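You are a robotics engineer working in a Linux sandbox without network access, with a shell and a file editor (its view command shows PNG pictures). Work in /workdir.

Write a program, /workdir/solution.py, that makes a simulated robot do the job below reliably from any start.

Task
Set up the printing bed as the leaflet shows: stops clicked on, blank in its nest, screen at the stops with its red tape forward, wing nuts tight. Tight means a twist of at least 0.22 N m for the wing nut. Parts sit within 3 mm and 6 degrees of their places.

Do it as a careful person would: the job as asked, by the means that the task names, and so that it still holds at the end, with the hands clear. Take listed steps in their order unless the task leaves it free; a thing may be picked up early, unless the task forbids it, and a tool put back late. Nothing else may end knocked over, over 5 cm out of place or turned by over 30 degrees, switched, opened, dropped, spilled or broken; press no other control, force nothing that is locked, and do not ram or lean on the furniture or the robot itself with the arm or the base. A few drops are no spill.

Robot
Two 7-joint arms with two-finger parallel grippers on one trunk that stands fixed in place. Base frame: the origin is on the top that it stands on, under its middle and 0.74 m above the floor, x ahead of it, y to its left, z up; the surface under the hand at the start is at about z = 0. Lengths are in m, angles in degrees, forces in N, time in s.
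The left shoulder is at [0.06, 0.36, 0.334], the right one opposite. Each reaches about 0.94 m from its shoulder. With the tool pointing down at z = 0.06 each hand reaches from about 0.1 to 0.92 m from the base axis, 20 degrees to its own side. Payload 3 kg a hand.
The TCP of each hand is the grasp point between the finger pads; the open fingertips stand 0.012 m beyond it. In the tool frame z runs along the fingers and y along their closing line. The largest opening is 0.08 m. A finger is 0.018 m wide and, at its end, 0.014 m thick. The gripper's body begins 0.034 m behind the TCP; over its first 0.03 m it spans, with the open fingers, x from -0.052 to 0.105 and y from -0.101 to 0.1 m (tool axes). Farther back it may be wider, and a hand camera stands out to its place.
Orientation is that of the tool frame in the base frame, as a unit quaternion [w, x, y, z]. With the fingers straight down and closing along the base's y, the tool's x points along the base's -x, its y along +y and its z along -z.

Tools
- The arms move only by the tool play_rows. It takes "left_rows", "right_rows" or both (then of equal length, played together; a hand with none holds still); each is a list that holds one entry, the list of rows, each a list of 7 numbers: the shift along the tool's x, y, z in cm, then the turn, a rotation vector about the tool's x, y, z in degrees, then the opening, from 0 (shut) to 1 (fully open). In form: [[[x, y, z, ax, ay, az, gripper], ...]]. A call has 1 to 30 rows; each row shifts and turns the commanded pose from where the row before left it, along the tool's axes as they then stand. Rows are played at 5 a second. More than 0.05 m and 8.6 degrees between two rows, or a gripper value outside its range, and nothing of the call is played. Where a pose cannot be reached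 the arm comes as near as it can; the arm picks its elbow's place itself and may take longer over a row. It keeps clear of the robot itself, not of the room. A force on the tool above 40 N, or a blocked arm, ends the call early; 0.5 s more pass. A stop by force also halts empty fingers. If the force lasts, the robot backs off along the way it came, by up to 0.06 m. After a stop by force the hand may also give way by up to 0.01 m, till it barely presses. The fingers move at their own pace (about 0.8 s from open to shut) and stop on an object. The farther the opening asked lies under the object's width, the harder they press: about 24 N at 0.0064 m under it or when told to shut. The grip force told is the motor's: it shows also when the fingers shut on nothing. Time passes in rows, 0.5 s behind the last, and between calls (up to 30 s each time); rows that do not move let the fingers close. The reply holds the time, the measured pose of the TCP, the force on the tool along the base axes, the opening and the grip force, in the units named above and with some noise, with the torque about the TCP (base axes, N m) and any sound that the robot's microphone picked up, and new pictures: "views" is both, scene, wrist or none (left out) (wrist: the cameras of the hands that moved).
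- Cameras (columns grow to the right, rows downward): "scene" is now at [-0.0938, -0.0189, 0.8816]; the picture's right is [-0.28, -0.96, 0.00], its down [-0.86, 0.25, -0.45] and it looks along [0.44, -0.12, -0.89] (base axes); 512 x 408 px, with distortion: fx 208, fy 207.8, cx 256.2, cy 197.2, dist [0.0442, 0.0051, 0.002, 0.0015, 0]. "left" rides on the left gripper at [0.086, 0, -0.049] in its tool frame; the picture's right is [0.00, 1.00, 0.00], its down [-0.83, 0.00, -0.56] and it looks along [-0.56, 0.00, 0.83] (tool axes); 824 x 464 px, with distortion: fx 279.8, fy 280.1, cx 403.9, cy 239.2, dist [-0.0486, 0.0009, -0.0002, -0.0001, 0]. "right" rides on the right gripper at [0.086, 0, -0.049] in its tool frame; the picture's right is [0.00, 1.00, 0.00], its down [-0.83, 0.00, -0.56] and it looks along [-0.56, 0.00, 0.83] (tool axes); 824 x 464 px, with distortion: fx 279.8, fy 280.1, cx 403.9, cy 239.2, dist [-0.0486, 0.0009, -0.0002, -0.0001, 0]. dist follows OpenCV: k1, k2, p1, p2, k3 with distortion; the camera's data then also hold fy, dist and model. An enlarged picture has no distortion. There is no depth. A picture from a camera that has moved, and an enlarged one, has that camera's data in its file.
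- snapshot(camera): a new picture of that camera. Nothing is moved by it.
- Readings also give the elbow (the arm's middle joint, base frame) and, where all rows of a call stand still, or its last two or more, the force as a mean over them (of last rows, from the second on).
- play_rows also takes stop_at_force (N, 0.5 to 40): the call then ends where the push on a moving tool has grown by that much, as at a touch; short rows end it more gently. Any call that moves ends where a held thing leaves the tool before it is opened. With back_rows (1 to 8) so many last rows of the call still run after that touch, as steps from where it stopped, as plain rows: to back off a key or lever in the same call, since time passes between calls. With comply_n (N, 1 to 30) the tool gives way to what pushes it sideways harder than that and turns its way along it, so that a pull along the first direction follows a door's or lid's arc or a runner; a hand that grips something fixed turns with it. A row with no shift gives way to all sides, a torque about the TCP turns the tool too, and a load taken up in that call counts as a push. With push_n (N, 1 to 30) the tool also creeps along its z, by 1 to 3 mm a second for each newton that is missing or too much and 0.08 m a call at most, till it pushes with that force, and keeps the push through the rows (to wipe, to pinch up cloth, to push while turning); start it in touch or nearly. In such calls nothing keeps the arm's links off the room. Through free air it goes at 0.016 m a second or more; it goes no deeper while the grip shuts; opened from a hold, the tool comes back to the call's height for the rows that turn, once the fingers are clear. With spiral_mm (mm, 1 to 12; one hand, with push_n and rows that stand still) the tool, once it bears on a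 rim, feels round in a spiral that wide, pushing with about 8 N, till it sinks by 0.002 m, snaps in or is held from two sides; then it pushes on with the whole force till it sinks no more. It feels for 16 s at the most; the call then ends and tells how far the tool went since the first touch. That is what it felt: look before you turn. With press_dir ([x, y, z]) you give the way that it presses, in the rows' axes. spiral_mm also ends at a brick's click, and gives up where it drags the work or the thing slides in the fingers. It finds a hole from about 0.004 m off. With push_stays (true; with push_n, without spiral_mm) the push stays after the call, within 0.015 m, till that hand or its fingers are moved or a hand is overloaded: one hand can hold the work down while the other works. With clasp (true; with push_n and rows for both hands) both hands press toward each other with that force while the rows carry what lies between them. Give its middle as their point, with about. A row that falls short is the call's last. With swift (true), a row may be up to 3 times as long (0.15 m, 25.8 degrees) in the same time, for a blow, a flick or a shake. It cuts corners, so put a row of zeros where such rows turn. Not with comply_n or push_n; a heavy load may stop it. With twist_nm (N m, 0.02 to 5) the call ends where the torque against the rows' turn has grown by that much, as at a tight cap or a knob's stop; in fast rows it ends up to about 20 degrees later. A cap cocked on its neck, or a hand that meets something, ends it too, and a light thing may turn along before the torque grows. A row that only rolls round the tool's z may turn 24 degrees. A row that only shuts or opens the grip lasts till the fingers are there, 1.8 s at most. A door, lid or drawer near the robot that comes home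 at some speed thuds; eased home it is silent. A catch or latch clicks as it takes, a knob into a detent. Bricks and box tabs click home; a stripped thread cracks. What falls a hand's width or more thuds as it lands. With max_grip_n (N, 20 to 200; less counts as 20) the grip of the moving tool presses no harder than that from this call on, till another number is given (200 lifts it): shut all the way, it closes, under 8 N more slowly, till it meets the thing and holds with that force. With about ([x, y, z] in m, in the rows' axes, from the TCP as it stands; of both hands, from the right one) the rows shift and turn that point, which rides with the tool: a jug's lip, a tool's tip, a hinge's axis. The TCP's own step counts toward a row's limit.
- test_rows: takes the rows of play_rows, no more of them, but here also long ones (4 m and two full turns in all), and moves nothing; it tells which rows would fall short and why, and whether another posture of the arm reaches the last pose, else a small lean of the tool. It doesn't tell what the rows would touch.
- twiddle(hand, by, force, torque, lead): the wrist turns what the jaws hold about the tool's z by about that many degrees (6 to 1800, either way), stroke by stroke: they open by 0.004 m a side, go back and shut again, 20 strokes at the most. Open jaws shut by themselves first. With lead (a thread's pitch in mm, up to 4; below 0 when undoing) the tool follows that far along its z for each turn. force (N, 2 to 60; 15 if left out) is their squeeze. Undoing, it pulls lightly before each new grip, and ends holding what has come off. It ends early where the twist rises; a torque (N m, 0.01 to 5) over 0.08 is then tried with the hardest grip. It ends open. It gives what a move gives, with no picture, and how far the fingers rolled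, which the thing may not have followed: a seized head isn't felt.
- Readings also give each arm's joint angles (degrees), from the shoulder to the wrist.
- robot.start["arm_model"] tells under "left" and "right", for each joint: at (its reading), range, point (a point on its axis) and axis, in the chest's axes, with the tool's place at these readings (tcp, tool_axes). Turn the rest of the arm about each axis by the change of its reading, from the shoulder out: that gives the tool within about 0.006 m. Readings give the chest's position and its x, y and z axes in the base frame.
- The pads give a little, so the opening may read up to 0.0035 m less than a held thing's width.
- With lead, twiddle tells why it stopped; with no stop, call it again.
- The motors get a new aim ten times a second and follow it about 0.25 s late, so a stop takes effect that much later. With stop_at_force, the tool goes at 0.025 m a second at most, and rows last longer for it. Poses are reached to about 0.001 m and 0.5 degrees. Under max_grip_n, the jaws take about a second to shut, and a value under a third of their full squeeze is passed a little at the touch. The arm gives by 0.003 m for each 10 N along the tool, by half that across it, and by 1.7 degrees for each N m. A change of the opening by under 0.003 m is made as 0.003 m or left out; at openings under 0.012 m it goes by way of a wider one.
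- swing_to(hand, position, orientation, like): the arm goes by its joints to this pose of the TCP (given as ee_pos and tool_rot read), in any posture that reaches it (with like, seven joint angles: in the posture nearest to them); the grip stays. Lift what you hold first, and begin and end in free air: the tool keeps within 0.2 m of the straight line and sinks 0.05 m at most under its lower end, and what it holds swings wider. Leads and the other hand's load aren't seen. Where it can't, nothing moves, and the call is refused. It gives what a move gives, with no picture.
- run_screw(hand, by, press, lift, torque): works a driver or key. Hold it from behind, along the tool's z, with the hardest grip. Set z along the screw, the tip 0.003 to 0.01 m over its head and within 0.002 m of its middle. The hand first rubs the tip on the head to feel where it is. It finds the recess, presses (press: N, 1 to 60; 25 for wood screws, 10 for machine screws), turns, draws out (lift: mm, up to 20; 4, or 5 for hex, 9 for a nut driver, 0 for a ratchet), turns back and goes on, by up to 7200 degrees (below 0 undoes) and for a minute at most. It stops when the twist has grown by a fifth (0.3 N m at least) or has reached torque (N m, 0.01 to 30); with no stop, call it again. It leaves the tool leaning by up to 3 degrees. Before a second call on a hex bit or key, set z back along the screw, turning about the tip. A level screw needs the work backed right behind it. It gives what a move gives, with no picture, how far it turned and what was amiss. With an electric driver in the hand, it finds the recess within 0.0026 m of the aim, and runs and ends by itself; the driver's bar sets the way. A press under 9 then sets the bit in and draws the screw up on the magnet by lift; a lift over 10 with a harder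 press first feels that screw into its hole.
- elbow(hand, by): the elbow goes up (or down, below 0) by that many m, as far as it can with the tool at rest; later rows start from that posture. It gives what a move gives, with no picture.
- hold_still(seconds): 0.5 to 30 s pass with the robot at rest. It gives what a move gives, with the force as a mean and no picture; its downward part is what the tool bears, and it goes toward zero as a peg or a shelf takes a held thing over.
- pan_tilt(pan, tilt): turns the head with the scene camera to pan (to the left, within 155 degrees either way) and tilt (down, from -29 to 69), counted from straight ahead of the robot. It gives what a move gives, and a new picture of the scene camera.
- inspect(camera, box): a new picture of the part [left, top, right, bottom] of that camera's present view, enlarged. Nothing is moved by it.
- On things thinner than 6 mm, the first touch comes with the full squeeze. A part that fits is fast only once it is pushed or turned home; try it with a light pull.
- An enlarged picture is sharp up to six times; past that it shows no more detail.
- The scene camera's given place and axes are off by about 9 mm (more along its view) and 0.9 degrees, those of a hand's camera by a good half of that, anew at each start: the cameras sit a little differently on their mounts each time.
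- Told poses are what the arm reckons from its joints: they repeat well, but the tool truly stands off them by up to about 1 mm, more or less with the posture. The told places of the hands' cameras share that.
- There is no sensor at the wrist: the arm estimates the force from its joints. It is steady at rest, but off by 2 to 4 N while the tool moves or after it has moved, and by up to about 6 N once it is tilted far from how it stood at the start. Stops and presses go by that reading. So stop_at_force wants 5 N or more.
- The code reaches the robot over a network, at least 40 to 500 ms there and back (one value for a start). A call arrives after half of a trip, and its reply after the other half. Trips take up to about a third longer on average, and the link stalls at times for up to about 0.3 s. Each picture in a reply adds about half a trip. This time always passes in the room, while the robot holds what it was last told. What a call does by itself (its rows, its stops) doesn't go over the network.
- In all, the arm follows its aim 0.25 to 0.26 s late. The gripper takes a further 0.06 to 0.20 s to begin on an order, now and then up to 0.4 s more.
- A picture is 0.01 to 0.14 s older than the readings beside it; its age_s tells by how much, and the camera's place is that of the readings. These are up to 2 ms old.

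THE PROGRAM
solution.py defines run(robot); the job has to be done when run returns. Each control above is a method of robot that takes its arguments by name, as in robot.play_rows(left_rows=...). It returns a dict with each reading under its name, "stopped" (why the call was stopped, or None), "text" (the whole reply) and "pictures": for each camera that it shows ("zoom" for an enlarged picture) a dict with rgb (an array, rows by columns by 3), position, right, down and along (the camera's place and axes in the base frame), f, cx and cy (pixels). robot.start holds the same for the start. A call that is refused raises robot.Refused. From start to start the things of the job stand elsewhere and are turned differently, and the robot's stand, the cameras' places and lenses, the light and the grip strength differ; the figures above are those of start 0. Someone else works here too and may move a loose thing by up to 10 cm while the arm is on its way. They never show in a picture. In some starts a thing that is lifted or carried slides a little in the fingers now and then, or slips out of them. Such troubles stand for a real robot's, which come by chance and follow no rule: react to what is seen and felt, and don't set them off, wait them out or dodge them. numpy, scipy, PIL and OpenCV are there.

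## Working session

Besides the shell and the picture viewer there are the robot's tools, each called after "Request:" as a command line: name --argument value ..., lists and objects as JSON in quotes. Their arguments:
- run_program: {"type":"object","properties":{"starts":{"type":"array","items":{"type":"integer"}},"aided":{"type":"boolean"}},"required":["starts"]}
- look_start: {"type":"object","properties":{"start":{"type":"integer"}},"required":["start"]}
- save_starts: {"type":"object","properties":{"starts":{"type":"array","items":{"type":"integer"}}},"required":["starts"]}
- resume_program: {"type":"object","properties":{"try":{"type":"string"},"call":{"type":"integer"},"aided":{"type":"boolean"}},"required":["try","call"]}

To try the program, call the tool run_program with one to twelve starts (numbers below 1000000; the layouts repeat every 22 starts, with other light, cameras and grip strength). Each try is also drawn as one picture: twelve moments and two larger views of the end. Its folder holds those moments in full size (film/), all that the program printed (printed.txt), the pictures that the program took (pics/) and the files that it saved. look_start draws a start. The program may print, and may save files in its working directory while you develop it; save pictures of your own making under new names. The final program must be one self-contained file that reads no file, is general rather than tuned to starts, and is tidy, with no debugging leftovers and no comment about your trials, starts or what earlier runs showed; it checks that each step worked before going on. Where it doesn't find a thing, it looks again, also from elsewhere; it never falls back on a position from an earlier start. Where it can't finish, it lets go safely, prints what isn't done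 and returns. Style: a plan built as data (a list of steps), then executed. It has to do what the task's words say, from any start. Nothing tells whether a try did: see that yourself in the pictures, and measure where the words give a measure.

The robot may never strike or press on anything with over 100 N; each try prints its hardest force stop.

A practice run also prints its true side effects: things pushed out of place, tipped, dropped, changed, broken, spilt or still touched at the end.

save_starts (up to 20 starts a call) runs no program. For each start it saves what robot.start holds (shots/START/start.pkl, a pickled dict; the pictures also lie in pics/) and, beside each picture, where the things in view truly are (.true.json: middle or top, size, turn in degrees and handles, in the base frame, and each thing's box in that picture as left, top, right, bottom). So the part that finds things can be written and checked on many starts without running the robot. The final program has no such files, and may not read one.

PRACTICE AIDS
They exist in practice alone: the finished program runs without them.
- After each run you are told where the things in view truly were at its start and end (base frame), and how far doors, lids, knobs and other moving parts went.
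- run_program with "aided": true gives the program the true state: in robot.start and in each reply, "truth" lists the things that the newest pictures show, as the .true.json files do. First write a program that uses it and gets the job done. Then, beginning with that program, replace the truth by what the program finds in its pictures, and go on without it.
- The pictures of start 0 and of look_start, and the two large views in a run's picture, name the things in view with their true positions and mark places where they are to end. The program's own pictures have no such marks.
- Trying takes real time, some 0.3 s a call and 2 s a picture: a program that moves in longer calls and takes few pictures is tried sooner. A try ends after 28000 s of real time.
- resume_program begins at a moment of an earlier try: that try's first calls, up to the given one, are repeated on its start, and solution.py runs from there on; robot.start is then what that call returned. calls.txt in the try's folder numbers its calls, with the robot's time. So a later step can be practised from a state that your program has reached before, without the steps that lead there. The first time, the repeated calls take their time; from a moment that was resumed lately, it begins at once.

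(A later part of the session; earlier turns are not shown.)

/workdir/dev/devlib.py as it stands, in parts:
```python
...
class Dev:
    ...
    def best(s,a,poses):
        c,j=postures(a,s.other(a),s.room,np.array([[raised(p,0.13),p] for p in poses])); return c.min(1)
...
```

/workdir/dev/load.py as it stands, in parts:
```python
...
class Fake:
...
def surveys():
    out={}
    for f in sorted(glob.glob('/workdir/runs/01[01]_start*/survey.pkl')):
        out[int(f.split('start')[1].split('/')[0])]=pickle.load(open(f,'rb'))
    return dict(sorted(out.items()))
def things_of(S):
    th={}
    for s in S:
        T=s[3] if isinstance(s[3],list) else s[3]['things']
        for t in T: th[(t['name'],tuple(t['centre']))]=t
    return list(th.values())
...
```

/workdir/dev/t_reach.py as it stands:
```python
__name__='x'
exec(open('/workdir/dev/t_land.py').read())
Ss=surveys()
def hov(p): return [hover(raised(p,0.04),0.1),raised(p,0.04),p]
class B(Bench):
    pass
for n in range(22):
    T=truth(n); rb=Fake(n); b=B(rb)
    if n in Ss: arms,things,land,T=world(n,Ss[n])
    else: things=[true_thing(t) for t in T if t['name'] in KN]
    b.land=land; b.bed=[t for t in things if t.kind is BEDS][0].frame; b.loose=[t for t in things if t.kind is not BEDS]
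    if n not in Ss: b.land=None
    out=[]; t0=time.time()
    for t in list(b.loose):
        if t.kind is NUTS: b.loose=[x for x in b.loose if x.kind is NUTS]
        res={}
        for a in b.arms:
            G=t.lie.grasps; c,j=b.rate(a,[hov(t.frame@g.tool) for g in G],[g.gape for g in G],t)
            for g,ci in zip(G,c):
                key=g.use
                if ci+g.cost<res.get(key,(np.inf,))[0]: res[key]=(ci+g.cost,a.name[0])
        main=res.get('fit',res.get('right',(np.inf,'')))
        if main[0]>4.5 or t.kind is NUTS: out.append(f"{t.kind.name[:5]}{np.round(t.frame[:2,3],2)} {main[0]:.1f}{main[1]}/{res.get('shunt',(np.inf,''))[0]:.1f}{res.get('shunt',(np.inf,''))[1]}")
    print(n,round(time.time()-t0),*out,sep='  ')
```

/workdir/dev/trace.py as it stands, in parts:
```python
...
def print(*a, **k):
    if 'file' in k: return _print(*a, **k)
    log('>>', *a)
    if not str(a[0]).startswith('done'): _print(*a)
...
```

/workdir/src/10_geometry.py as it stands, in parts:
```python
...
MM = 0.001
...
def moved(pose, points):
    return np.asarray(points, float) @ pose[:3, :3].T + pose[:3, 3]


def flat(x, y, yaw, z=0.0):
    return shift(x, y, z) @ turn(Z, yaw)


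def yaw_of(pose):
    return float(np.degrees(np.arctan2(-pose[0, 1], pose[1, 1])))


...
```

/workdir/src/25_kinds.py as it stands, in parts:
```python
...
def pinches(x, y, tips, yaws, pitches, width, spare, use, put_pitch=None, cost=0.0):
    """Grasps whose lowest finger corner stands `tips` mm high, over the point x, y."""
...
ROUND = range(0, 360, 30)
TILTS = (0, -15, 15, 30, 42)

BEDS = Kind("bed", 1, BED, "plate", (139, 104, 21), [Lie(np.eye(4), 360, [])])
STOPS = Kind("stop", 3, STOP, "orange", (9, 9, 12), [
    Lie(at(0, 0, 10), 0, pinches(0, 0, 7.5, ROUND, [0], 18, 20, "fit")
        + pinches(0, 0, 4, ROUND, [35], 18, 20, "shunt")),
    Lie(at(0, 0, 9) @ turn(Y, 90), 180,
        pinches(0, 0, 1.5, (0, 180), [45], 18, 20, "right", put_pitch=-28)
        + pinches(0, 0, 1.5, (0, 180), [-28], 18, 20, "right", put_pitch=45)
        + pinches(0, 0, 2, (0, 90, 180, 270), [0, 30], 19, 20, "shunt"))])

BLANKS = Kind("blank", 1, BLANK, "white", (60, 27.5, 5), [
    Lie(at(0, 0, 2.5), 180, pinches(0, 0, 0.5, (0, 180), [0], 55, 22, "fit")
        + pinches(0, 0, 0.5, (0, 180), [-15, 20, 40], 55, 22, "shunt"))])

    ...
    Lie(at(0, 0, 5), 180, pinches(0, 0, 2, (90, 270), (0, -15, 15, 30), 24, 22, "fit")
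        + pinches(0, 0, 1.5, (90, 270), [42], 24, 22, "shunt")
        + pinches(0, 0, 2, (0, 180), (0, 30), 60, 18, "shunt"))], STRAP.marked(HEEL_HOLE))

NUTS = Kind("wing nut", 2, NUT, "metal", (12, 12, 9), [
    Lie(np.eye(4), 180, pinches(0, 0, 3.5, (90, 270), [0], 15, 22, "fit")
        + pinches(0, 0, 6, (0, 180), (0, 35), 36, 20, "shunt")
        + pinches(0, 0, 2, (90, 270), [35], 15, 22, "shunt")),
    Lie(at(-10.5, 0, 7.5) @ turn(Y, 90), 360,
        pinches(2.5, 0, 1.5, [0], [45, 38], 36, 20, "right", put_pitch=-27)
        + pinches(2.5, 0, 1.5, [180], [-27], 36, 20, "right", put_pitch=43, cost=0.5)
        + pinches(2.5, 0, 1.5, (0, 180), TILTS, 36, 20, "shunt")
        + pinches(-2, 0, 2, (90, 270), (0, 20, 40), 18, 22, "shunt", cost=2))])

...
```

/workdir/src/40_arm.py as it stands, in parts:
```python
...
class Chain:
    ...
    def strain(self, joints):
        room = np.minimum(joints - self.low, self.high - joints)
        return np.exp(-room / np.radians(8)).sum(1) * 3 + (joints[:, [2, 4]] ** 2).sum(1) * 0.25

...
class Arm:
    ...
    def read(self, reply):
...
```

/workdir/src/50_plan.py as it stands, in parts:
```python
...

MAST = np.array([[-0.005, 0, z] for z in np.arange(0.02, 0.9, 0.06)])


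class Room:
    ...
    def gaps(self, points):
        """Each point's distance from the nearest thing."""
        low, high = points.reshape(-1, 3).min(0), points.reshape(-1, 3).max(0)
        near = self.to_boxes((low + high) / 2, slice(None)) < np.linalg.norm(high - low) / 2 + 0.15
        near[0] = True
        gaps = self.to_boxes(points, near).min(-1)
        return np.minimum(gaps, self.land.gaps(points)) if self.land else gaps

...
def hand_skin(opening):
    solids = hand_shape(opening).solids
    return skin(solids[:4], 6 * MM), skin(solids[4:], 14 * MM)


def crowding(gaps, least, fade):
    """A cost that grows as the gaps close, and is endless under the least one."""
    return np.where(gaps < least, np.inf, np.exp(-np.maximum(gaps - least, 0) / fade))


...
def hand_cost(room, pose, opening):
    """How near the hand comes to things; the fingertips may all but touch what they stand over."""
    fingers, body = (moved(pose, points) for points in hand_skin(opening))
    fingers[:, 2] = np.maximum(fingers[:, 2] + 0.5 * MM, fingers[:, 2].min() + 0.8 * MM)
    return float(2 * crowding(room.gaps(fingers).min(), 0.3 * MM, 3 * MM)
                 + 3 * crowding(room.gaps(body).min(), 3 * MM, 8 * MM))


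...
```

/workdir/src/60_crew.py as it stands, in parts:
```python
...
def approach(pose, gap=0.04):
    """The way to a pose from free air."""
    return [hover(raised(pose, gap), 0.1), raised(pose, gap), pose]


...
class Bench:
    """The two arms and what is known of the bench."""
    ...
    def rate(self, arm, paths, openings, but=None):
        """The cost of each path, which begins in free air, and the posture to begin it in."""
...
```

Request:
resume_program --try "runs/020_start4" --call 74 --aided true

```text
start 4: the program ran to its end; ended at 161 s after 32 calls; force stops 0; side effects: sp stop is still touched; picture: runs/022_start4/film.png
truly, at the start (base frame, m): printing bed middle [0.361, -0.112, 0.037], turned 86.0 degrees; sign blank middle [0.268, 0.155, 0.015], turned -105.0 degrees; printing screen middle [0.455, -0.428, 0.01], turned -82.0 degrees; clamp strap middle [0.101, 0.059, 0.005], turned 28.0 degrees; clamp strap middle [0.519, 0.058, 0.005], turned -173.0 degrees; register stop middle [0.343, 0.065, 0.01], turned 165.0 degrees; register stop middle [0.455, 0.108, 0.01], turned 148.0 degrees; register stop middle [0.349, 0.105, 0.01], turned -38.0 degrees; wing nut middle [0.316, -0.339, 0.008], turned 100.0 degrees; printing leaflet middle [0.677, -0.127, 0.133], turned -90.0 degrees; reflective tape roll middle [0.62, -0.55, 0.013], turned -180.0 degrees; reflective tape roll middle [0.61, -0.67, 0.013], turned -180.0 degrees; reflective tape roll middle [0.7, -0.48, 0.013], turned -180.0 degrees; reflective tape roll middle [0.72, -0.6, 0.013], turned -180.0 degrees
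truly, at the end (base frame, m): printing bed middle [0.361, -0.112, 0.037], turned 86.0 degrees; sign blank middle [0.268, 0.155, 0.015], turned -105.0 degrees; printing screen middle [0.455, -0.428, 0.01], turned -82.0 degrees; clamp strap middle [0.101, 0.059, 0.005], turned 28.0 degrees; clamp strap middle [0.519, 0.058, 0.005], turned -173.0 degrees; register stop middle [0.343, 0.065, 0.01], turned 165.0 degrees; register stop middle [0.367, -0.217, 0.05], turned 83.0 degrees; register stop middle [0.349, 0.105, 0.01], turned -38.0 degrees; wing nut middle [0.225, -0.384, 0.008], turned -60.0 degrees; wing nut middle [0.316, -0.339, 0.008], turned 100.0 degrees; printing leaflet middle [0.677, -0.127, 0.133], turned -90.0 degrees; wooden block middle [0.268, 0.155, 0.006], turned -105.0 degrees; reflective tape roll middle [0.62, -0.55, 0.013], turned -180.0 degrees; reflective tape roll middle [0.7, -0.48, 0.013], turned -180.0 degrees
  held 0.1 [-0.4   0.04  1.24] [-0.1  -0.9   0.01]
[([361.0, -112.0, 37.0], 86.0, 0), ([366.0, -218.0, 49.0], 84.0, 0)] [ 366.  -218.1   58.7]
step [ 2.   -0.03  1.7 ] lag -0.2 [-1.6  1.1  1.2]
step [ 1.79 -0.14  3.8 ] lag -0.8 [-1.   2.1  2.2]
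step [ 1.88 -0.25  4.2 ] lag 0.3 [-1.3  1.7  2.2]
step [ 1.99 -0.05  4.2 ] lag 1.8 [-2.   2.9  6.1]
step [2.63 0.61 4.31] lag 3.2 [-2.   1.8  6.7]
step [2.53 0.52 4.21] lag 4.8 [-1.6  1.3  9.9]
  held 0.11 [-1.02  0.13  0.61] [-0.46 -0.87 -0.02]
[([361.0, -112.0, 37.0], 86.0, 0), ([368.0, -219.0, 47.0], 84.0, 0)]
6.199999999999989 stopped in row 2 (left hand): it sank and bears again, or is held from two sides; the commanded pose is now the measured one ['the left tool went since the first touch: [-0.0011, 0.0028, -0.0129]']
[ 0.3  -1.16 17.49] [ 1.6 -1.6  0.8]
  held 0.1 [-0.34 -0.05  0.22] [-0.04 -1.53  0.02]
[([361.0, -112.0, 37.0], 86.0, 0), ([367.0, -217.0, 32.0], 84.0, 2)]
out [-1.7  0.3 -1.1]
  held 0.12 [-1.   -0.09  0.5 ] [-0.02  0.    0.04]
[([361.0, -112.0, 37.0], 86.0, 0), ([367.0, -217.0, 49.0], 84.0, 2)]
10.0 stopped in row 2 (left hand): it sank and bears again, or is held from two sides; the commanded pose is now the measured one ['the left tool went since the first touch: [0.0026, 0.0016, -0.0132]']
[ 0.4  -1.17 17.79] [-0.1  1.3  2.4]
  held 0.14 [ 0.07 -0.08 -0.01] [ 0.13 -2.89  0.08]
[([361.0, -112.0, 37.0], 86.0, 0), ([367.0, -217.0, 32.0], 83.0, 1)]
out [0.  1.9 0.8]
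  held 0.16 [-1.26  0.12  0.84] [-0.36 -1.62 -0.12]
[([361.0, -112.0, 37.0], 86.0, 0), ([367.0, -217.0, 50.0], 83.0, 1)]
```

```bash
cd /workdir && grep -E "nut q|turn |stopped|TROUBLE" runs/020_start0/trace.txt | cut -c1-150 | sed -n '22,52p'; echo; grep -E "nut q|turn |stopped|TROUBLE" runs/020_start2/trace.txt | cut -c1-150 | grep -v "fall short" | tail -32; cat runs/018_start0/printed.txt | tail -30
```

```text
[ 495.5 #383]   nut q0.69 (-59.6,79.2,60.6 y-9.4) lag 21 [ 13  17  23 143 -18  22 -98] [('ng nut', [421, -71, 71], -10, 0)]
[ 502.4 #387]   turn 201 False False 201 w 13.3 F [-1.2 -3.   1. ]
[ 506.3 #390]   nut q0.71 (-59.6,79.2,60.0 y171.7) lag 22 [ 14  17  22 144 -18  21 -98] [('ng nut', [421, -71, 70], 172, 0)]
[ 513.2 #394]   turn 202 False False 202 w 13.3 F [-0.2 -1.8 -1. ]
[ 517.1 #397]   nut q0.64 (-59.7,78.9,60.0 y-8.4) lag 22 [ 15  18  21 143 -18  22 -98] [('ng nut', [421, -71, 70], -8, 0)]
[ 523.2 #401]   turn 202 False False 202 w 13.9 F [-3.9 -1.8  2.6]
[ 527.5 #404]   nut q0.76 (-59.2,79.3,59.5 y150.4) lag 1 [ 13  17  23 144 -19  21 -98] [('ng nut', [421, -71, 69], 151, 0)]
[ 533.0 #408]   turn 181 False False 181 w 13.3 F [-0.7 -1.4  0.4]
[ 537.0 #411]   nut q0.63 (-59.3,79.3,58.7 y-8.4) lag 22 [ 14  18  22 143 -17  22 -99] [('ng nut', [421, -71, 69], -9, 0)]
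[ 555.5 #431]   turn 202 True False 202 w 13.3 F [ 0.3 -2.6 -0.8]
[ 559.5 #434]   nut q0.66 (-59.4,78.7,58.0 y173.6) lag 24 [ 13  18  23 143 -19  21 -97] [('ng nut', [421, -71, 68], 173, 0)]
[ 571.0 #446]   turn 204 True True 107 w 16.9 F [ 0.1 -1.9 -0.5]
[ 572.5 #448]   nut q0.61 (-58.1,78.2,58.8 y101.8) lag 35 [ 31  16   7 144  -6  20 -23] [('ng nut', [421, -71, 68], 103, 0)]
[ 574.0 #449] TROUBLE the right hand was held up [('ng bed', [355, -131, 37], -90, 0), (' blank', [344, -130, 24], -90, 0), ('screen', [343, -131, 38]
[ 582.0 #456]   nut q0.61 (-59.6,79.2,58.9 y103.7) lag 2 [  18   13   19  144  -10   24 -104] [('ng nut', [421, -71, 68], 103, 0)]
[ 589.0 #462]   stopped play_rows stopped in row 1 (right hand): the torque grew by the amount asked; the commanded pose is now the measured one
[ 590.0 #463]   stopped play_rows stopped in row 1 (right hand): the torque grew by the amount asked; the commanded pose is now the measured one
[ 591.3 #464]   stopped play_rows stopped in row 1 (right hand): the torque grew by the amount asked; the commanded pose is now the measured one
[ 591.3 #464]   turn 134 True True 46 w 17.8 F [ 0.9 -1.4 -0.8]
[ 592.8 #466]   nut q0.59 (-59.3,78.1,58.6 y95.0) lag 37 [ 35  16   3 144  -2  20 -17] [('ng nut', [422, -71, 68], 96, 0)]
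[ 669.5 #519] TROUBLE the wing nut is not where it was [('ng bed', [355, -131, 37], -90, 0), (' blank', [344, -130, 24], -90, 0), ('screen', [343, -13
[ 676.5 #523] TROUBLE the wing nut lies otherwise than it seemed [('ng bed', [355, -131, 37], -90, 0), (' blank', [344, -130, 24], -90, 0), ('screen',
[ 717.3 #558]   nut q0.56 (59.4,77.5,63.6 y-172.8) lag -3 [ 64  36  -7 102   6  43  -7] [('ng nut', [421, -191, 74], -173, 0), ('ng nut', [422, -71, 6
[ 724.7 #562]   turn 67 False False 67 w 14.3 F [-0.7 -3.4  1. ]
[ 728.6 #565]   nut q0.69 (59.0,77.6,63.2 y120.7) lag 1 [ 64  39  -8 102   8  40  -8] [('ng nut', [421, -190, 74], 120, 0), ('ng nut', [421, -70, 68],
[ 734.3 #569]   turn 180 False False 181 w 14.1 F [ 4.  -4.5  0.4]
[ 738.2 #572]   nut q0.65 (59.0,77.8,62.8 y-52.4) lag 8 [ 64  39  -7 102   7  39  -7] [('ng nut', [421, -190, 74], -53, 0), ('ng nut', [422, -70, 68],
[ 743.7 #576]   turn 187 False False 188 w 14.3 F [ 0.3 -0.9  4.1]
[ 747.7 #579]   nut q0.63 (58.6,77.8,62.1 y120.7) lag 1 [ 64  39  -8 102   8  40  -7] [('ng nut', [421, -190, 73], 120, 0), ('ng nut', [422, -70, 68],
[ 753.1 #583]   turn 180 False False 181 w 14.3 F [ 3.  -4.9  1.6]
[ 757.1 #586]   nut q0.65 (58.8,77.8,61.9 y-55.2) lag 5 [ 63  39  -7 102   7  40  -7] [('ng nut', [421, -190, 73], -55, 0), ('ng nut', [422, -70, 68],

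[ 423.3 #388]   nut q0.66 (-61.2,79.0,60.6 y-129.4) lag 0 [ 76  13 -12 149   9  18  25] [('ng nut', [263, -28, 71], -29, 0)]
[ 428.5 #392]   turn 180 False False 181 w 13.8 F [3.8 2.2 1.7]
[ 432.2 #395]   nut q0.72 (-61.3,78.4,59.8 y51.1) lag 1 [ 77  14 -13 148   9  19  26] [('ng nut', [263, -28, 70], 151, 0)]
[ 438.0 #399]   turn 181 False False 181 w 13.8 F [ 2.9  2.2 -0.9]
[ 441.7 #402]   nut q0.75 (-61.4,78.6,59.4 y-129.1) lag 1 [ 77  14 -12 149   9  18  26] [('ng nut', [263, -28, 70], -29, 0)]
[ 446.6 #406]   turn 180 False False 180 w 13.8 F [3.7 0.8 1.4]
[ 450.3 #409]   nut q0.72 (-61.7,78.7,59.0 y50.9) lag 0 [ 80  14 -15 148  11  18  24] [('ng nut', [263, -28, 69], 151, 0)]
[ 464.4 #427]   turn 180 True False 180 w 13.8 F [-3.4 -0.1  0.3]
[ 468.2 #430]   nut q0.70 (-61.6,78.5,58.4 y-129.0) lag 0 [ 79  14 -14 148  10  18  25] [('ng nut', [263, -28, 69], -29, 0)]
[ 482.0 #448]   turn 180 True False 180 w 13.8 F [ 1.2  0.5 -0.9]
[ 485.7 #451]   nut q0.70 (-61.3,78.6,57.9 y51.3) lag 0 [ 78  14 -13 148  10  18  26] [('ng nut', [263, -28, 68], 151, 0)]
[ 499.6 #469]   turn 181 True False 178 w 14.3 F [-0.5 -2.3 -0.2]
[ 503.3 #472]   nut q0.61 (-61.4,79.0,57.8 y-96.2) lag 30 [ 78  14 -14 148  11  18  22] [('ng nut', [263, -28, 68], 4, 0)]
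[ 510.2 #478]   stopped play_rows stopped in row 1 (left hand): the torque grew by the amount asked; the commanded pose is now the measured one
[ 511.1 #479]   stopped play_rows stopped in row 1 (left hand): the torque grew by the amount asked; the commanded pose is now the measured one
[ 512.0 #480]   stopped play_rows stopped in row 1 (left hand): the torque grew by the amount asked; the commanded pose is now the measured one
[ 512.9 #481]   stopped play_rows stopped in row 1 (left hand): the torque grew by the amount asked; the commanded pose is now the measured one
[ 513.8 #482]   stopped play_rows stopped in row 1 (left hand): the torque grew by the amount asked; the commanded pose is now the measured one
[ 514.7 #483]   stopped play_rows stopped in row 1 (left hand): the torque grew by the amount asked; the commanded pose is now the measured one
[ 515.6 #484]   stopped play_rows stopped in row 1 (left hand): the torque grew by the amount asked; the commanded pose is now the measured one
[ 516.5 #485]   stopped play_rows stopped in row 1 (left hand): the torque grew by the amount asked; the commanded pose is now the measured one
[ 517.4 #486]   stopped play_rows stopped in row 1 (left hand): the torque grew by the amount asked; the commanded pose is now the measured one
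[ 518.3 #487]   stopped play_rows stopped in row 1 (left hand): the torque grew by the amount asked; the commanded pose is now the measured one
[ 519.2 #488]   stopped play_rows stopped in row 1 (left hand): the torque grew by the amount asked; the commanded pose is now the measured one
[ 520.0 #489]   stopped play_rows stopped in row 1 (left hand): the torque grew by the amount asked; the commanded pose is now the measured one
[ 521.0 #490]   stopped play_rows stopped in row 1 (left hand): the torque grew by the amount asked; the commanded pose is now the measured one
[ 521.8 #491]   stopped play_rows stopped in row 1 (left hand): the torque grew by the amount asked; the commanded pose is now the measured one
[ 522.7 #492]   stopped play_rows stopped in row 1 (left hand): the torque grew by the amount asked; the commanded pose is now the measured one
[ 523.7 #493]   stopped play_rows stopped in row 1 (left hand): the torque grew by the amount asked; the commanded pose is now the measured one
[ 523.7 #493]   turn 213 True True 63 w 15.2 F [-0.6  0.1 -0.8]
[ 525.4 #495] TROUBLE the wing nut is not on its stud [('ng bed', [331, -84, 37], 5, 0), (' blank', [333, -96, 24], -175, 0), ('screen', [332, -96, 38
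[ 525.4 #495] TROUBLE no hand can take the wing nut where it lies [('ng bed', [331, -84, 37], 5, 0), (' blank', [333, -96, 24], -175, 0), ('screen', [
[([0.352, -0.129, 0.037], -92.0), ([0.415, -0.191, 0.068], 62.0)] [110.7  41.5 -72.9 149.9  71.4  41.9 -77.1] -125.84407882545257
0.6062057467313761 [ 415.08 -191.96   57.89] [  0.     0.   152.44]
-117.56238613661712 -125.84407882545257
open 0.04 [109.9  39.7 -72.2 150.3  70.9  40.4 -85.6]
shut 0.06 0.0139 [([0.352, -0.129, 0.037], -92.0), ([0.415, -0.191, 0.068], 62.0)]
7 6.9 0.06 [ 0.4 -0.2 -0.2] 0.0139 [([0.352, -0.129, 0.037], -92.0), ([0.415, -0.191, 0.068], 62.0)] []
14 14.0 -0.11 [-0.3 -1.  -1. ] 0.0135 [([0.352, -0.129, 0.037], -92.0), ([0.415, -0.191, 0.068], 62.0)] []
21 21.1 0.15 [ 0.2 -0.1 -0.6] 0.0132 [([0.352, -0.129, 0.037], -92.0), ([0.415, -0.191, 0.068], 62.0)] []
28 27.5 0.41 [ 0.9  0.3 -0.4] 0.0133 [([0.352, -0.129, 0.037], -92.0), ([0.415, -0.191, 0.068], 62.0)] []
35 33.7 0.59 [ 0.2 -2.  -0.5] 0.0149 [([0.352, -0.129, 0.037], -92.0), ([0.415, -0.191, 0.068], 60.0)] []
42 40.5 0.77 [ 1.2  0.6 -1.1] 0.0169 [([0.352, -0.129, 0.037], -92.0), ([0.415, -0.191, 0.068], 58.0)] []
49 47.5 0.82 [-0.3 -1.  -0.8] 0.0181 [([0.352, -0.129, 0.037], -92.0), ([0.415, -0.191, 0.068], 53.0)] []
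56 54.0 0.71 [-0.6 -1.4 -2.1] 0.0193 [([0.352, -0.129, 0.037], -92.0), ([0.415, -0.191, 0.068], 48.0)] []
63 61.0 0.74 [-0.1 -2.2 -1.8] 0.0204 [([0.352, -0.129, 0.037], -92.0), ([0.415, -0.192, 0.068], 43.0)] []
70 67.7 1.03 [-0.3 -2.  -2.1] 0.0211 [([0.351, -0.129, 0.037], -92.0), ([0.415, -0.192, 0.068], 38.0)] []
77 74.6 0.95 [-0.8 -2.3 -0.6] 0.0223 [([0.351, -0.129, 0.037], -93.0), ([0.414, -0.192, 0.068], 32.0)] []
84 81.4 0.84 [-2.  -2.7  0.2] 0.0232 [([0.351, -0.128, 0.037], -93.0), ([0.414, -0.192, 0.068], 27.0)] []
91 88.3 1.05 [-4.4 -1.6  1.4] 0.0246 [([0.351, -0.128, 0.037], -94.0), ([0.413, -0.192, 0.068], 22.0)] []
98 97.1 0.37 [ 5.  -2.1 -0.2] 0.0221 [([0.35, -0.127, 0.037], -95.0), ([0.41, -0.193, 0.068], 19.0)] []
105 104.5 0.29 [ 5.8 -4.7 -0.6] 0.0228 [([0.349, -0.127, 0.037], -96.0), ([0.409, -0.193, 0.068], 18.0)] []
112 111.7 0.32 [ 4.4 -9.2 -1. ] 0.0234 [([0.348, -0.126, 0.037], -96.0), ([0.408, -0.192, 0.068], 18.0)] []
119 118.7 0.32 [ 2.1 -9.4 -1.1] 0.0236 [([0.347, -0.124, 0.037], -96.0), ([0.407, -0.191, 0.068], 18.0)] []
126 126.0 0.05 [ -0.4 -10.4   1.1] 0.0238 [([0.347, -0.124, 0.037], -96.0), ([0.407, -0.19, 0.068], 18.0)] []
133 132.9 0.3 [ -0.7 -11.7   1.7] 0.0236 [([0.347, -0.122, 0.037], -96.0), ([0.407, -0.188, 0.068], 18.0)] []
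140 140.2 0.17 [ -0.1 -10.1   0.4] 0.0 [([0.35, -0.116, 0.037], -94.0), ([0.412, -0.181, 0.068], 20.0)] []
```

```bash
cd /workdir && python3 - <<'E'
import re
def sub(f,a,b,n=1):
    s=open(f).read(); assert s.count(a)>=1,(f,a); 
    if n==1: assert s.count(a)==1,(f,a,s.count(a))
    open(f,'w').write(s.replace(a,b))
# kinds
f='src/25_kinds.py'
sub(f,'''pinches(0, 0, 7.5, ROUND, [0], 18, 20, "fit")
        + pinches(0, 0, 4, ROUND, [35], 18, 20, "shunt")),''','''pinches(0, 0, 7.5, ROUND, [0], 18, 20, "fit")
        + pinches(0, 0, 6, ROUND, [-20, 22], 18, 20, "fit", cost=0.5)
        + pinches(0, 0, 3, ROUND, [-29, 45], 18, 20, "shunt")),''')
sub(f,'''(0, 90, 180, 270), [0, 30], 19, 20, "shunt"))])''','''(0, 90, 180, 270), [0, -29, 45], 19, 20, "shunt"))])''')
sub(f,'''pinches(0, 0, 0.5, (0, 180), [0], 55, 22, "fit")
        + pinches(0, 0, 0.5, (0, 180), [-15, 20, 40], 55, 22, "shunt"))])''','''pinches(0, 0, 1, (0, 180), [0], 55, 22, "fit")
        + pinches(0, 0, 0.5, (0, 180), [-15, 20, 40], 55, 22, "shunt"))])''')
sub(f,'''pinches(0, 0, 1.5, (90, 270), [42], 24, 22, "shunt")
        + pinches(0, 0, 2, (0, 180), (0, 30), 60, 18, "shunt"))]''','''pinches(0, 0, 1.5, (90, 270), [-29, 45], 24, 22, "shunt")
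        + pinches(0, 0, 2, (0, 180), (0, -29, 45), 60, 18, "shunt"))]''')
sub(f,'''        + pinches(0, 0, 6, (0, 180), (0, 35), 36, 20, "shunt")
        + pinches(0, 0, 2, (90, 270), [35], 15, 22, "shunt")),''','''        + pinches(0, 0, 6, (0, 180), (0, -29, 45), 36, 20, "shunt")
        + pinches(0, 0, 2, (90, 270), [-29, 45], 15, 22, "shunt")),''')
sub(f,'''        + pinches(-2, 0, 2, (90, 270), (0, 20, 40), 18, 22, "shunt", cost=2))])''','''        + pinches(-2, 0, 2, (90, 270), (0, -29, 20, 45), 20, 22, "shunt", cost=2)
        + pinches(0, 0, 2, (30, 60, 120, 150, 210, 240, 300, 330), (-29, 45), 36, 20, "shunt", cost=5))])''')
sub(f,'TILTS = (0, -15, 15, 30, 42)\n','')
sub(f,'(0, 180), TILTS, 36','(0, 180), (0, -15, 15, -29, 30, 45), 36')
# plan
f='src/50_plan.py'
sub(f,'''MAST = np.array([[-0.005, 0, z] for z in np.arange(0.02, 0.9, 0.06)])
''','''MAST = np.array([[-0.005, 0, z] for z in np.arange(0.02, 0.9, 0.06)])
PILLARS = np.array([[0.06, 0.36, 0.098], [0.06, -0.36, 0.098], [-0.005, 0, 0.038]])  # x, y, radius kept clear
''')
sub(f,'''    """How near the hand comes to things; the fingertips may all but touch what they stand over."""
    fingers, body = (moved(pose, points) for points in hand_skin(opening))
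''','''    """How near the hand comes to things and the robot; the fingertips may all but touch what they stand over."""
    fingers, body = (moved(pose, points) for points in hand_skin(opening))
    to_pillars = np.linalg.norm(np.vstack([fingers, body])[:, None, :2] - PILLARS[:, :2], axis=2) - PILLARS[:, 2]
''')
sub(f,'''                 + 3 * crowding(room.gaps(body).min(), 3 * MM, 8 * MM))''','''                 + 3 * crowding(room.gaps(body).min(), 3 * MM, 8 * MM)
                 + 5 * crowding(to_pillars.min(), -4 * MM, 6 * MM))''')
f='src/40_arm.py'
sub(f,'''        room = np.minimum(joints - self.low, self.high - joints)
        return np.exp(-room / np.radians(8)).sum(1) * 3 + (joints[:, [2, 4]] ** 2).sum(1) * 0.25''','''        """A cost for joints near their ends, for twisted links and for a tightly folded elbow."""
        room = np.minimum(joints - self.low, self.high - joints)
        folded = 2 * np.exp((np.degrees(joints[:, 3]) - 160) / 5)
        return np.exp(-room / np.radians(8)).sum(1) * 3 + (joints[:, [2, 4]] ** 2).sum(1) * 0.25 + folded''')
E
cat dev/t_land.py; python3 dev/t_reach.py
```

```text
exec(open('/workdir/dev/load.py').read())
KN={'printing bed':BEDS,'register stop':STOPS,'sign blank':BLANKS,'printing screen':SCREENS,'clamp strap':STRAPS,'wing nut':NUTS}
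def true_thing(t):
    k=KN[t['name']]; x,y=t['centre'][:2]
    if k is BEDS: return Thing(k,k.lies[0],flat(x,y,t['yaw'])@shift(y=-0.012))
    if k is NUTS: return Thing(k,k.lies[1],flat(x,y,t['yaw']-90))
    return Thing(k,k.lies[0],flat(x,y,t['yaw'],0.012*(k is BLANKS)))
def world(n,S):
    T=things_of(S); rb=Fake(n); arms={k:Arm(rb,k) for k in ('left','right')}
    things=[true_thing(t) for t in T if t['name'] in KN]
    views=[arms[a].view(p) for a,p,_,_ in S]
    return arms,things,Land(views,[(t.kind.shape,t.pose) for t in things]),T
if __name__=='__main__':
  ims=[]
  for n,S in surveys().items():
    arms,things,land,T=world(n,S)
    im=np.zeros((*land.height.shape,3),np.uint8); im[...,1]=np.clip(land.bare*1500,0,200)+(land.bare>0)*40; im[...,2]=np.clip(land.height*800,0,255)
    im[...,0]=(land.walls.distance(land.points+[0,0,.1])<0)*160
    im=cv2.resize(im[::-1,::-1],None,fx=2,fy=2,interpolation=cv2.INTER_NEAREST); cv2.putText(im,str(n),(5,20),0,0.6,(255,255,255)); ims.append(im)
    lf=[t for t in T if t['name']=='printing leaflet'][0]; p=flat(*lf['centre'][:2],lf['yaw'])
    pts=moved(p,[[x,-0.0965+0.193*k,0.265*k] for x in (-.21,0,.21) for k in (0,.25,.5,.75,1)])
    print(n,[np.round(s.corners.min(0)[:2],2) for s in land.walls.solids][::2],land.walls.solids[1].corners.max(0)[1].round(2),(land.gaps(pts[None])[0]*1000).round())
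  sheet(ims,3)
0  7  wing [ 0.2  -0.21] inf/1.5l  wing [ 0.3  -0.37] 6.2r/1.4l
1  6  wing [ 0.26 -0.37] 3.9l/1.5l  wing [ 0.23 -0.5 ] 11.3r/6.4r
2  6  strap[0.53 0.09] 4.7l/1.2l  wing [ 0.26 -0.3 ] 3.5l/1.4l  wing [ 0.18 -0.36] inf/9.2l
3  7  wing [ 0.3  -0.36] 16.3r/1.4l  wing [ 0.23 -0.49] 21.4r/6.8r
4  6  strap[0.1  0.06] inf/4.0r  wing [ 0.22 -0.38] inf/2.5l  wing [ 0.32 -0.34] 3.6l/1.5l
5  7  wing [0.28 0.32] inf/3.7r  wing [0.32 0.21] 3.0r/1.1r
6  5  wing [ 0.15 -0.23] 3.7l/2.0l  wing [ 0.18 -0.41] inf/inf
7  5  wing [ 0.22 -0.26] inf/1.4l  wing [ 0.19 -0.38] inf/10.4l
8  5  wing [ 0.28 -0.31] inf/1.6l  wing [ 0.41 -0.3 ] inf/3.7l
9  5  wing [ 0.18 -0.27] 7.6l/4.3l  wing [ 0.12 -0.25] inf/9.1l
10  5  strap[0.12 0.21] inf/3.7r  wing [ 0.1  -0.22] inf/8.9l  wing [ 0.24 -0.26] 2.9l/2.0l
11  4  wing [ 0.28 -0.31] 4.1l/1.4l  wing [ 0.25 -0.37] 6.8r/1.7l
12  5  wing [ 0.25 -0.4 ] inf/3.5l  wing [ 0.21 -0.45] inf/8.4r
13  7  wing [ 0.21 -0.22] 8.2l/3.2l  wing [ 0.22 -0.29] 3.0l/1.5l
14  5  wing [ 0.29 -0.37] 4.3l/1.4l  wing [ 0.27 -0.29] inf/1.4l
15  5  wing [ 0.31 -0.32] inf/4.3l  wing [ 0.24 -0.39] inf/3.7l
16  5  wing [ 0.13 -0.13] inf/2.0l  wing [ 0.29 -0.26] inf/1.3l
17  5  wing [ 0.13 -0.18] inf/3.4l  wing [ 0.26 -0.32] 3.1l/1.3l
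18  5  wing [ 0.35 -0.28] 3.8l/1.4l  wing [ 0.24 -0.38] inf/2.3l
19  5  wing [ 0.36 -0.34] inf/2.1l  wing [ 0.27 -0.53] 18.3r/5.6r
20  5  wing [ 0.18 -0.21] inf/3.9l  wing [ 0.38 -0.46] 2.8r/2.5r
21  5  wing [ 0.26 -0.24] inf/1.3l  wing [ 0.33 -0.24] 2.8l/1.3l
```

```bash
cd /workdir && python3 - <<'E'
exec(open('/workdir/dev/load.py').read())
S=surveys()
for n in S: print(n,[(t['centre'],t['yaw'],round(np.hypot(t['centre'][0]-.06,t['centre'][1]+.36)*1000)) for t in things_of(S[n]) if t['name']=='wing nut'])
E
cat > dev/t_map.py <<'E'
exec(open('/workdir/dev/load.py').read())
rb=Fake(6); b=Bench(rb)
lie=NUTS.lies[1]
G=lie.grasps+eval(sys.argv[1]) if len(sys.argv)>1 else lie.grasps
for r in (122,130,145):
  for az in (-55,-22,10,60):
    row=[]
    for yaw in range(0,180,22):
        f=flat(0.06+r*MM*np.cos(np.radians(az)),-0.36+r*MM*np.sin(np.radians(az)),az+yaw); best=(np.inf,'')
        for a in b.arms:
            c,j=b.rate(a,[approach(f@g.tool) for g in G],[g.gape for g in G]); c=c+[g.cost for g in G]; k=c.argmin()
            if c[k]<best[0]: best=(c[k],f"{a.name[0]}{G[k].pitch}/{(yaw_of(G[k].tool)%360):.0f}")
        row.append(f"{best[0]:4.1f}{best[1]:9}")
    print(r,f"{az:3}",*row)
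E
python3 dev/t_map.py; python3 dev/t_map.py 'pinches(0,0,5,ROUND,[54],36,20,"shunt",cost=5)'
```

```text
0 [([0.202, -0.206, 0.008], -52.0, 209), ([0.298, -0.373, 0.008], 17.0, 238)]
1 [([0.263, -0.373, 0.008], 89.0, 203), ([0.23, -0.504, 0.008], -34.0, 223)]
2 [([0.258, -0.298, 0.008], 109.0, 207), ([0.183, -0.356, 0.008], -7.0, 123)]
3 [([0.296, -0.363, 0.008], -3.0, 236), ([0.226, -0.49, 0.008], 141.0, 211)]
4 [([0.225, -0.384, 0.008], -60.0, 167), ([0.316, -0.339, 0.008], 100.0, 257)]
5 [([0.28, 0.323, 0.008], 92.0, 718), ([0.316, 0.212, 0.008], 132.0, 627)]
6 [([0.153, -0.231, 0.008], 146.0, 159), ([0.18, -0.406, 0.008], -65.0, 129)]
7 [([0.222, -0.263, 0.008], -50.0, 189), ([0.191, -0.384, 0.008], 170.0, 133)]
9 [([0.184, -0.267, 0.008], 120.0, 155), ([0.123, -0.252, 0.008], -106.0, 125)]
10 [([0.098, -0.22, 0.008], 18.0, 145), ([0.24, -0.265, 0.008], 62.0, 204)]
12 [([0.249, -0.397, 0.008], -10.0, 193), ([0.214, -0.451, 0.008], -16.0, 179)]
15 [([0.309, -0.317, 0.008], -66.0, 253), ([0.235, -0.393, 0.008], -15.0, 178)]
19 [([0.356, -0.341, 0.008], 141.0, 297), ([0.267, -0.53, 0.008], 154.0, 268)]
20 [([0.18, -0.212, 0.008], 42.0, 191), ([0.381, -0.464, 0.008], 108.0, 337)]
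122 -55  inf           inf           inf           inf           inf           inf           inf           inf           inf         
122 -22  inf          10.3l-29/180   inf           inf           inf           inf           inf           inf           inf         
122  10  6.2l-29/180   9.3l-29/180  14.1l-29/150  12.4l-29/120   9.1l-29/90   13.1l-29/60   13.6l-29/60   12.2l-29/30    9.1l-29/0   
122  60  6.3l-29/180   9.6l-29/180  14.3l-29/150  12.5l-29/120   9.1l-29/90   13.1l-29/60   13.7l-29/60   12.3l-29/30    9.1l-29/0   
130 -55 15.2r-27/0     inf          23.8r-27/0     inf           inf           inf           inf           inf           inf         
130 -22 11.7l-29/210   inf           9.0l-27/0    12.6l-29/150  11.7l-29/120   inf          11.5l-29/90   12.0l-29/60   11.7l-29/30  
130  10  4.6l-29/180   5.4l-29/180   9.1l-27/0     8.3l-29/90    6.7l-29/90    7.6l-29/90   10.1l-29/60    7.6l-29/0     5.4l-29/0   
130  60  4.6l-29/180   5.9l-29/180  10.4l-29/150   8.3l-29/90    6.7l-29/90    7.8l-29/90   10.2l-29/60    7.6l-29/0     5.5l-29/0   
145 -55  9.0r-27/0    10.5r-27/0    14.4r-27/0    12.5r45/270   11.3r45/270   12.6r45/270   14.4r45/180   11.3r45/180   10.1r45/180  
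145 -22  9.6r-27/0     5.0l-15/180   4.6l-27/0     9.2l-29/150  11.7r45/270    9.8l45/300    6.4l45/270    9.3l-29/60   10.5r45/180  
145  10  2.5l-15/180   3.2l-15/180   4.6l-27/0     5.9l-29/90    5.7l-29/90    5.7l-29/90    6.4l45/270    4.2l-29/0     3.3l-15/0   
145  60  3.1l-15/180   4.3l43/180    6.5l-27/0     5.9l-29/90    5.7l-29/90    6.1l-29/90    5.1l45/180    4.2l-29/0     4.1l-29/0   
122 -55 14.9r54/0     15.1r54/330   15.7r54/300   15.1r54/300   14.9r54/270   15.2r54/240   15.6r54/240   15.0r54/210   14.9r54/180  
122 -22 15.3r54/0     10.3l-29/180  15.5r54/300   16.1r54/270   15.1r54/270   15.2r54/240   15.6r54/210   15.8r54/210   15.0r54/180  
122  10  6.2l-29/180   9.3l-29/180  12.2l54/330   11.7l54/300    9.1l-29/90   12.0l54/240   12.1l54/240   11.7l54/210    9.1l-29/0   
122  60  6.3l-29/180   9.6l-29/180  12.6l54/300   12.5l-29/120   9.1l-29/90   12.4l54/240   12.6l54/210   12.3l-29/30    9.1l-29/0   
130 -55 13.6r54/0     13.7r54/330   14.0r54/300   13.7r54/300   13.6r54/270   13.7r54/240   13.9r54/240   13.7r54/210   13.6r54/180  
130 -22 11.7l-29/210  13.6r54/330    9.0l-27/0    12.6l-29/150  11.7l-29/120  13.6r54/240   11.5l-29/90   12.0l-29/60   11.7l-29/30  
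130  10  4.6l-29/180   5.4l-29/180   9.1l-27/0     8.3l-29/90    6.7l-29/90    7.6l-29/90   10.1l-29/60    7.6l-29/0     5.4l-29/0   
130  60  4.6l-29/180   5.9l-29/180  10.4l-29/150   8.3l-29/90    6.7l-29/90    7.8l-29/90   10.2l-29/60    7.6l-29/0     5.5l-29/0   
145 -55  9.0r-27/0    10.5r-27/0    12.7r54/300   12.5r45/270   11.3r45/270   12.6r45/270   12.7r54/210   11.3r45/180   10.1r45/180  
145 -22  9.6r-27/0     5.0l-15/180   4.6l-27/0     9.2l-29/150  11.7r45/270    9.8l45/300    6.4l45/270    9.3l-29/60   10.5r45/180  
145  10  2.5l-15/180   3.2l-15/180   4.6l-27/0     5.9l-29/90    5.7l-29/90    5.7l-29/90    6.4l45/270    4.2l-29/0     3.3l-15/0   
145  60  3.1l-15/180   4.3l43/180    6.5l-27/0     5.9l-29/90    5.7l-29/90    6.1l-29/90    5.1l45/180    4.2l-29/0     4.1l-29/0   
```

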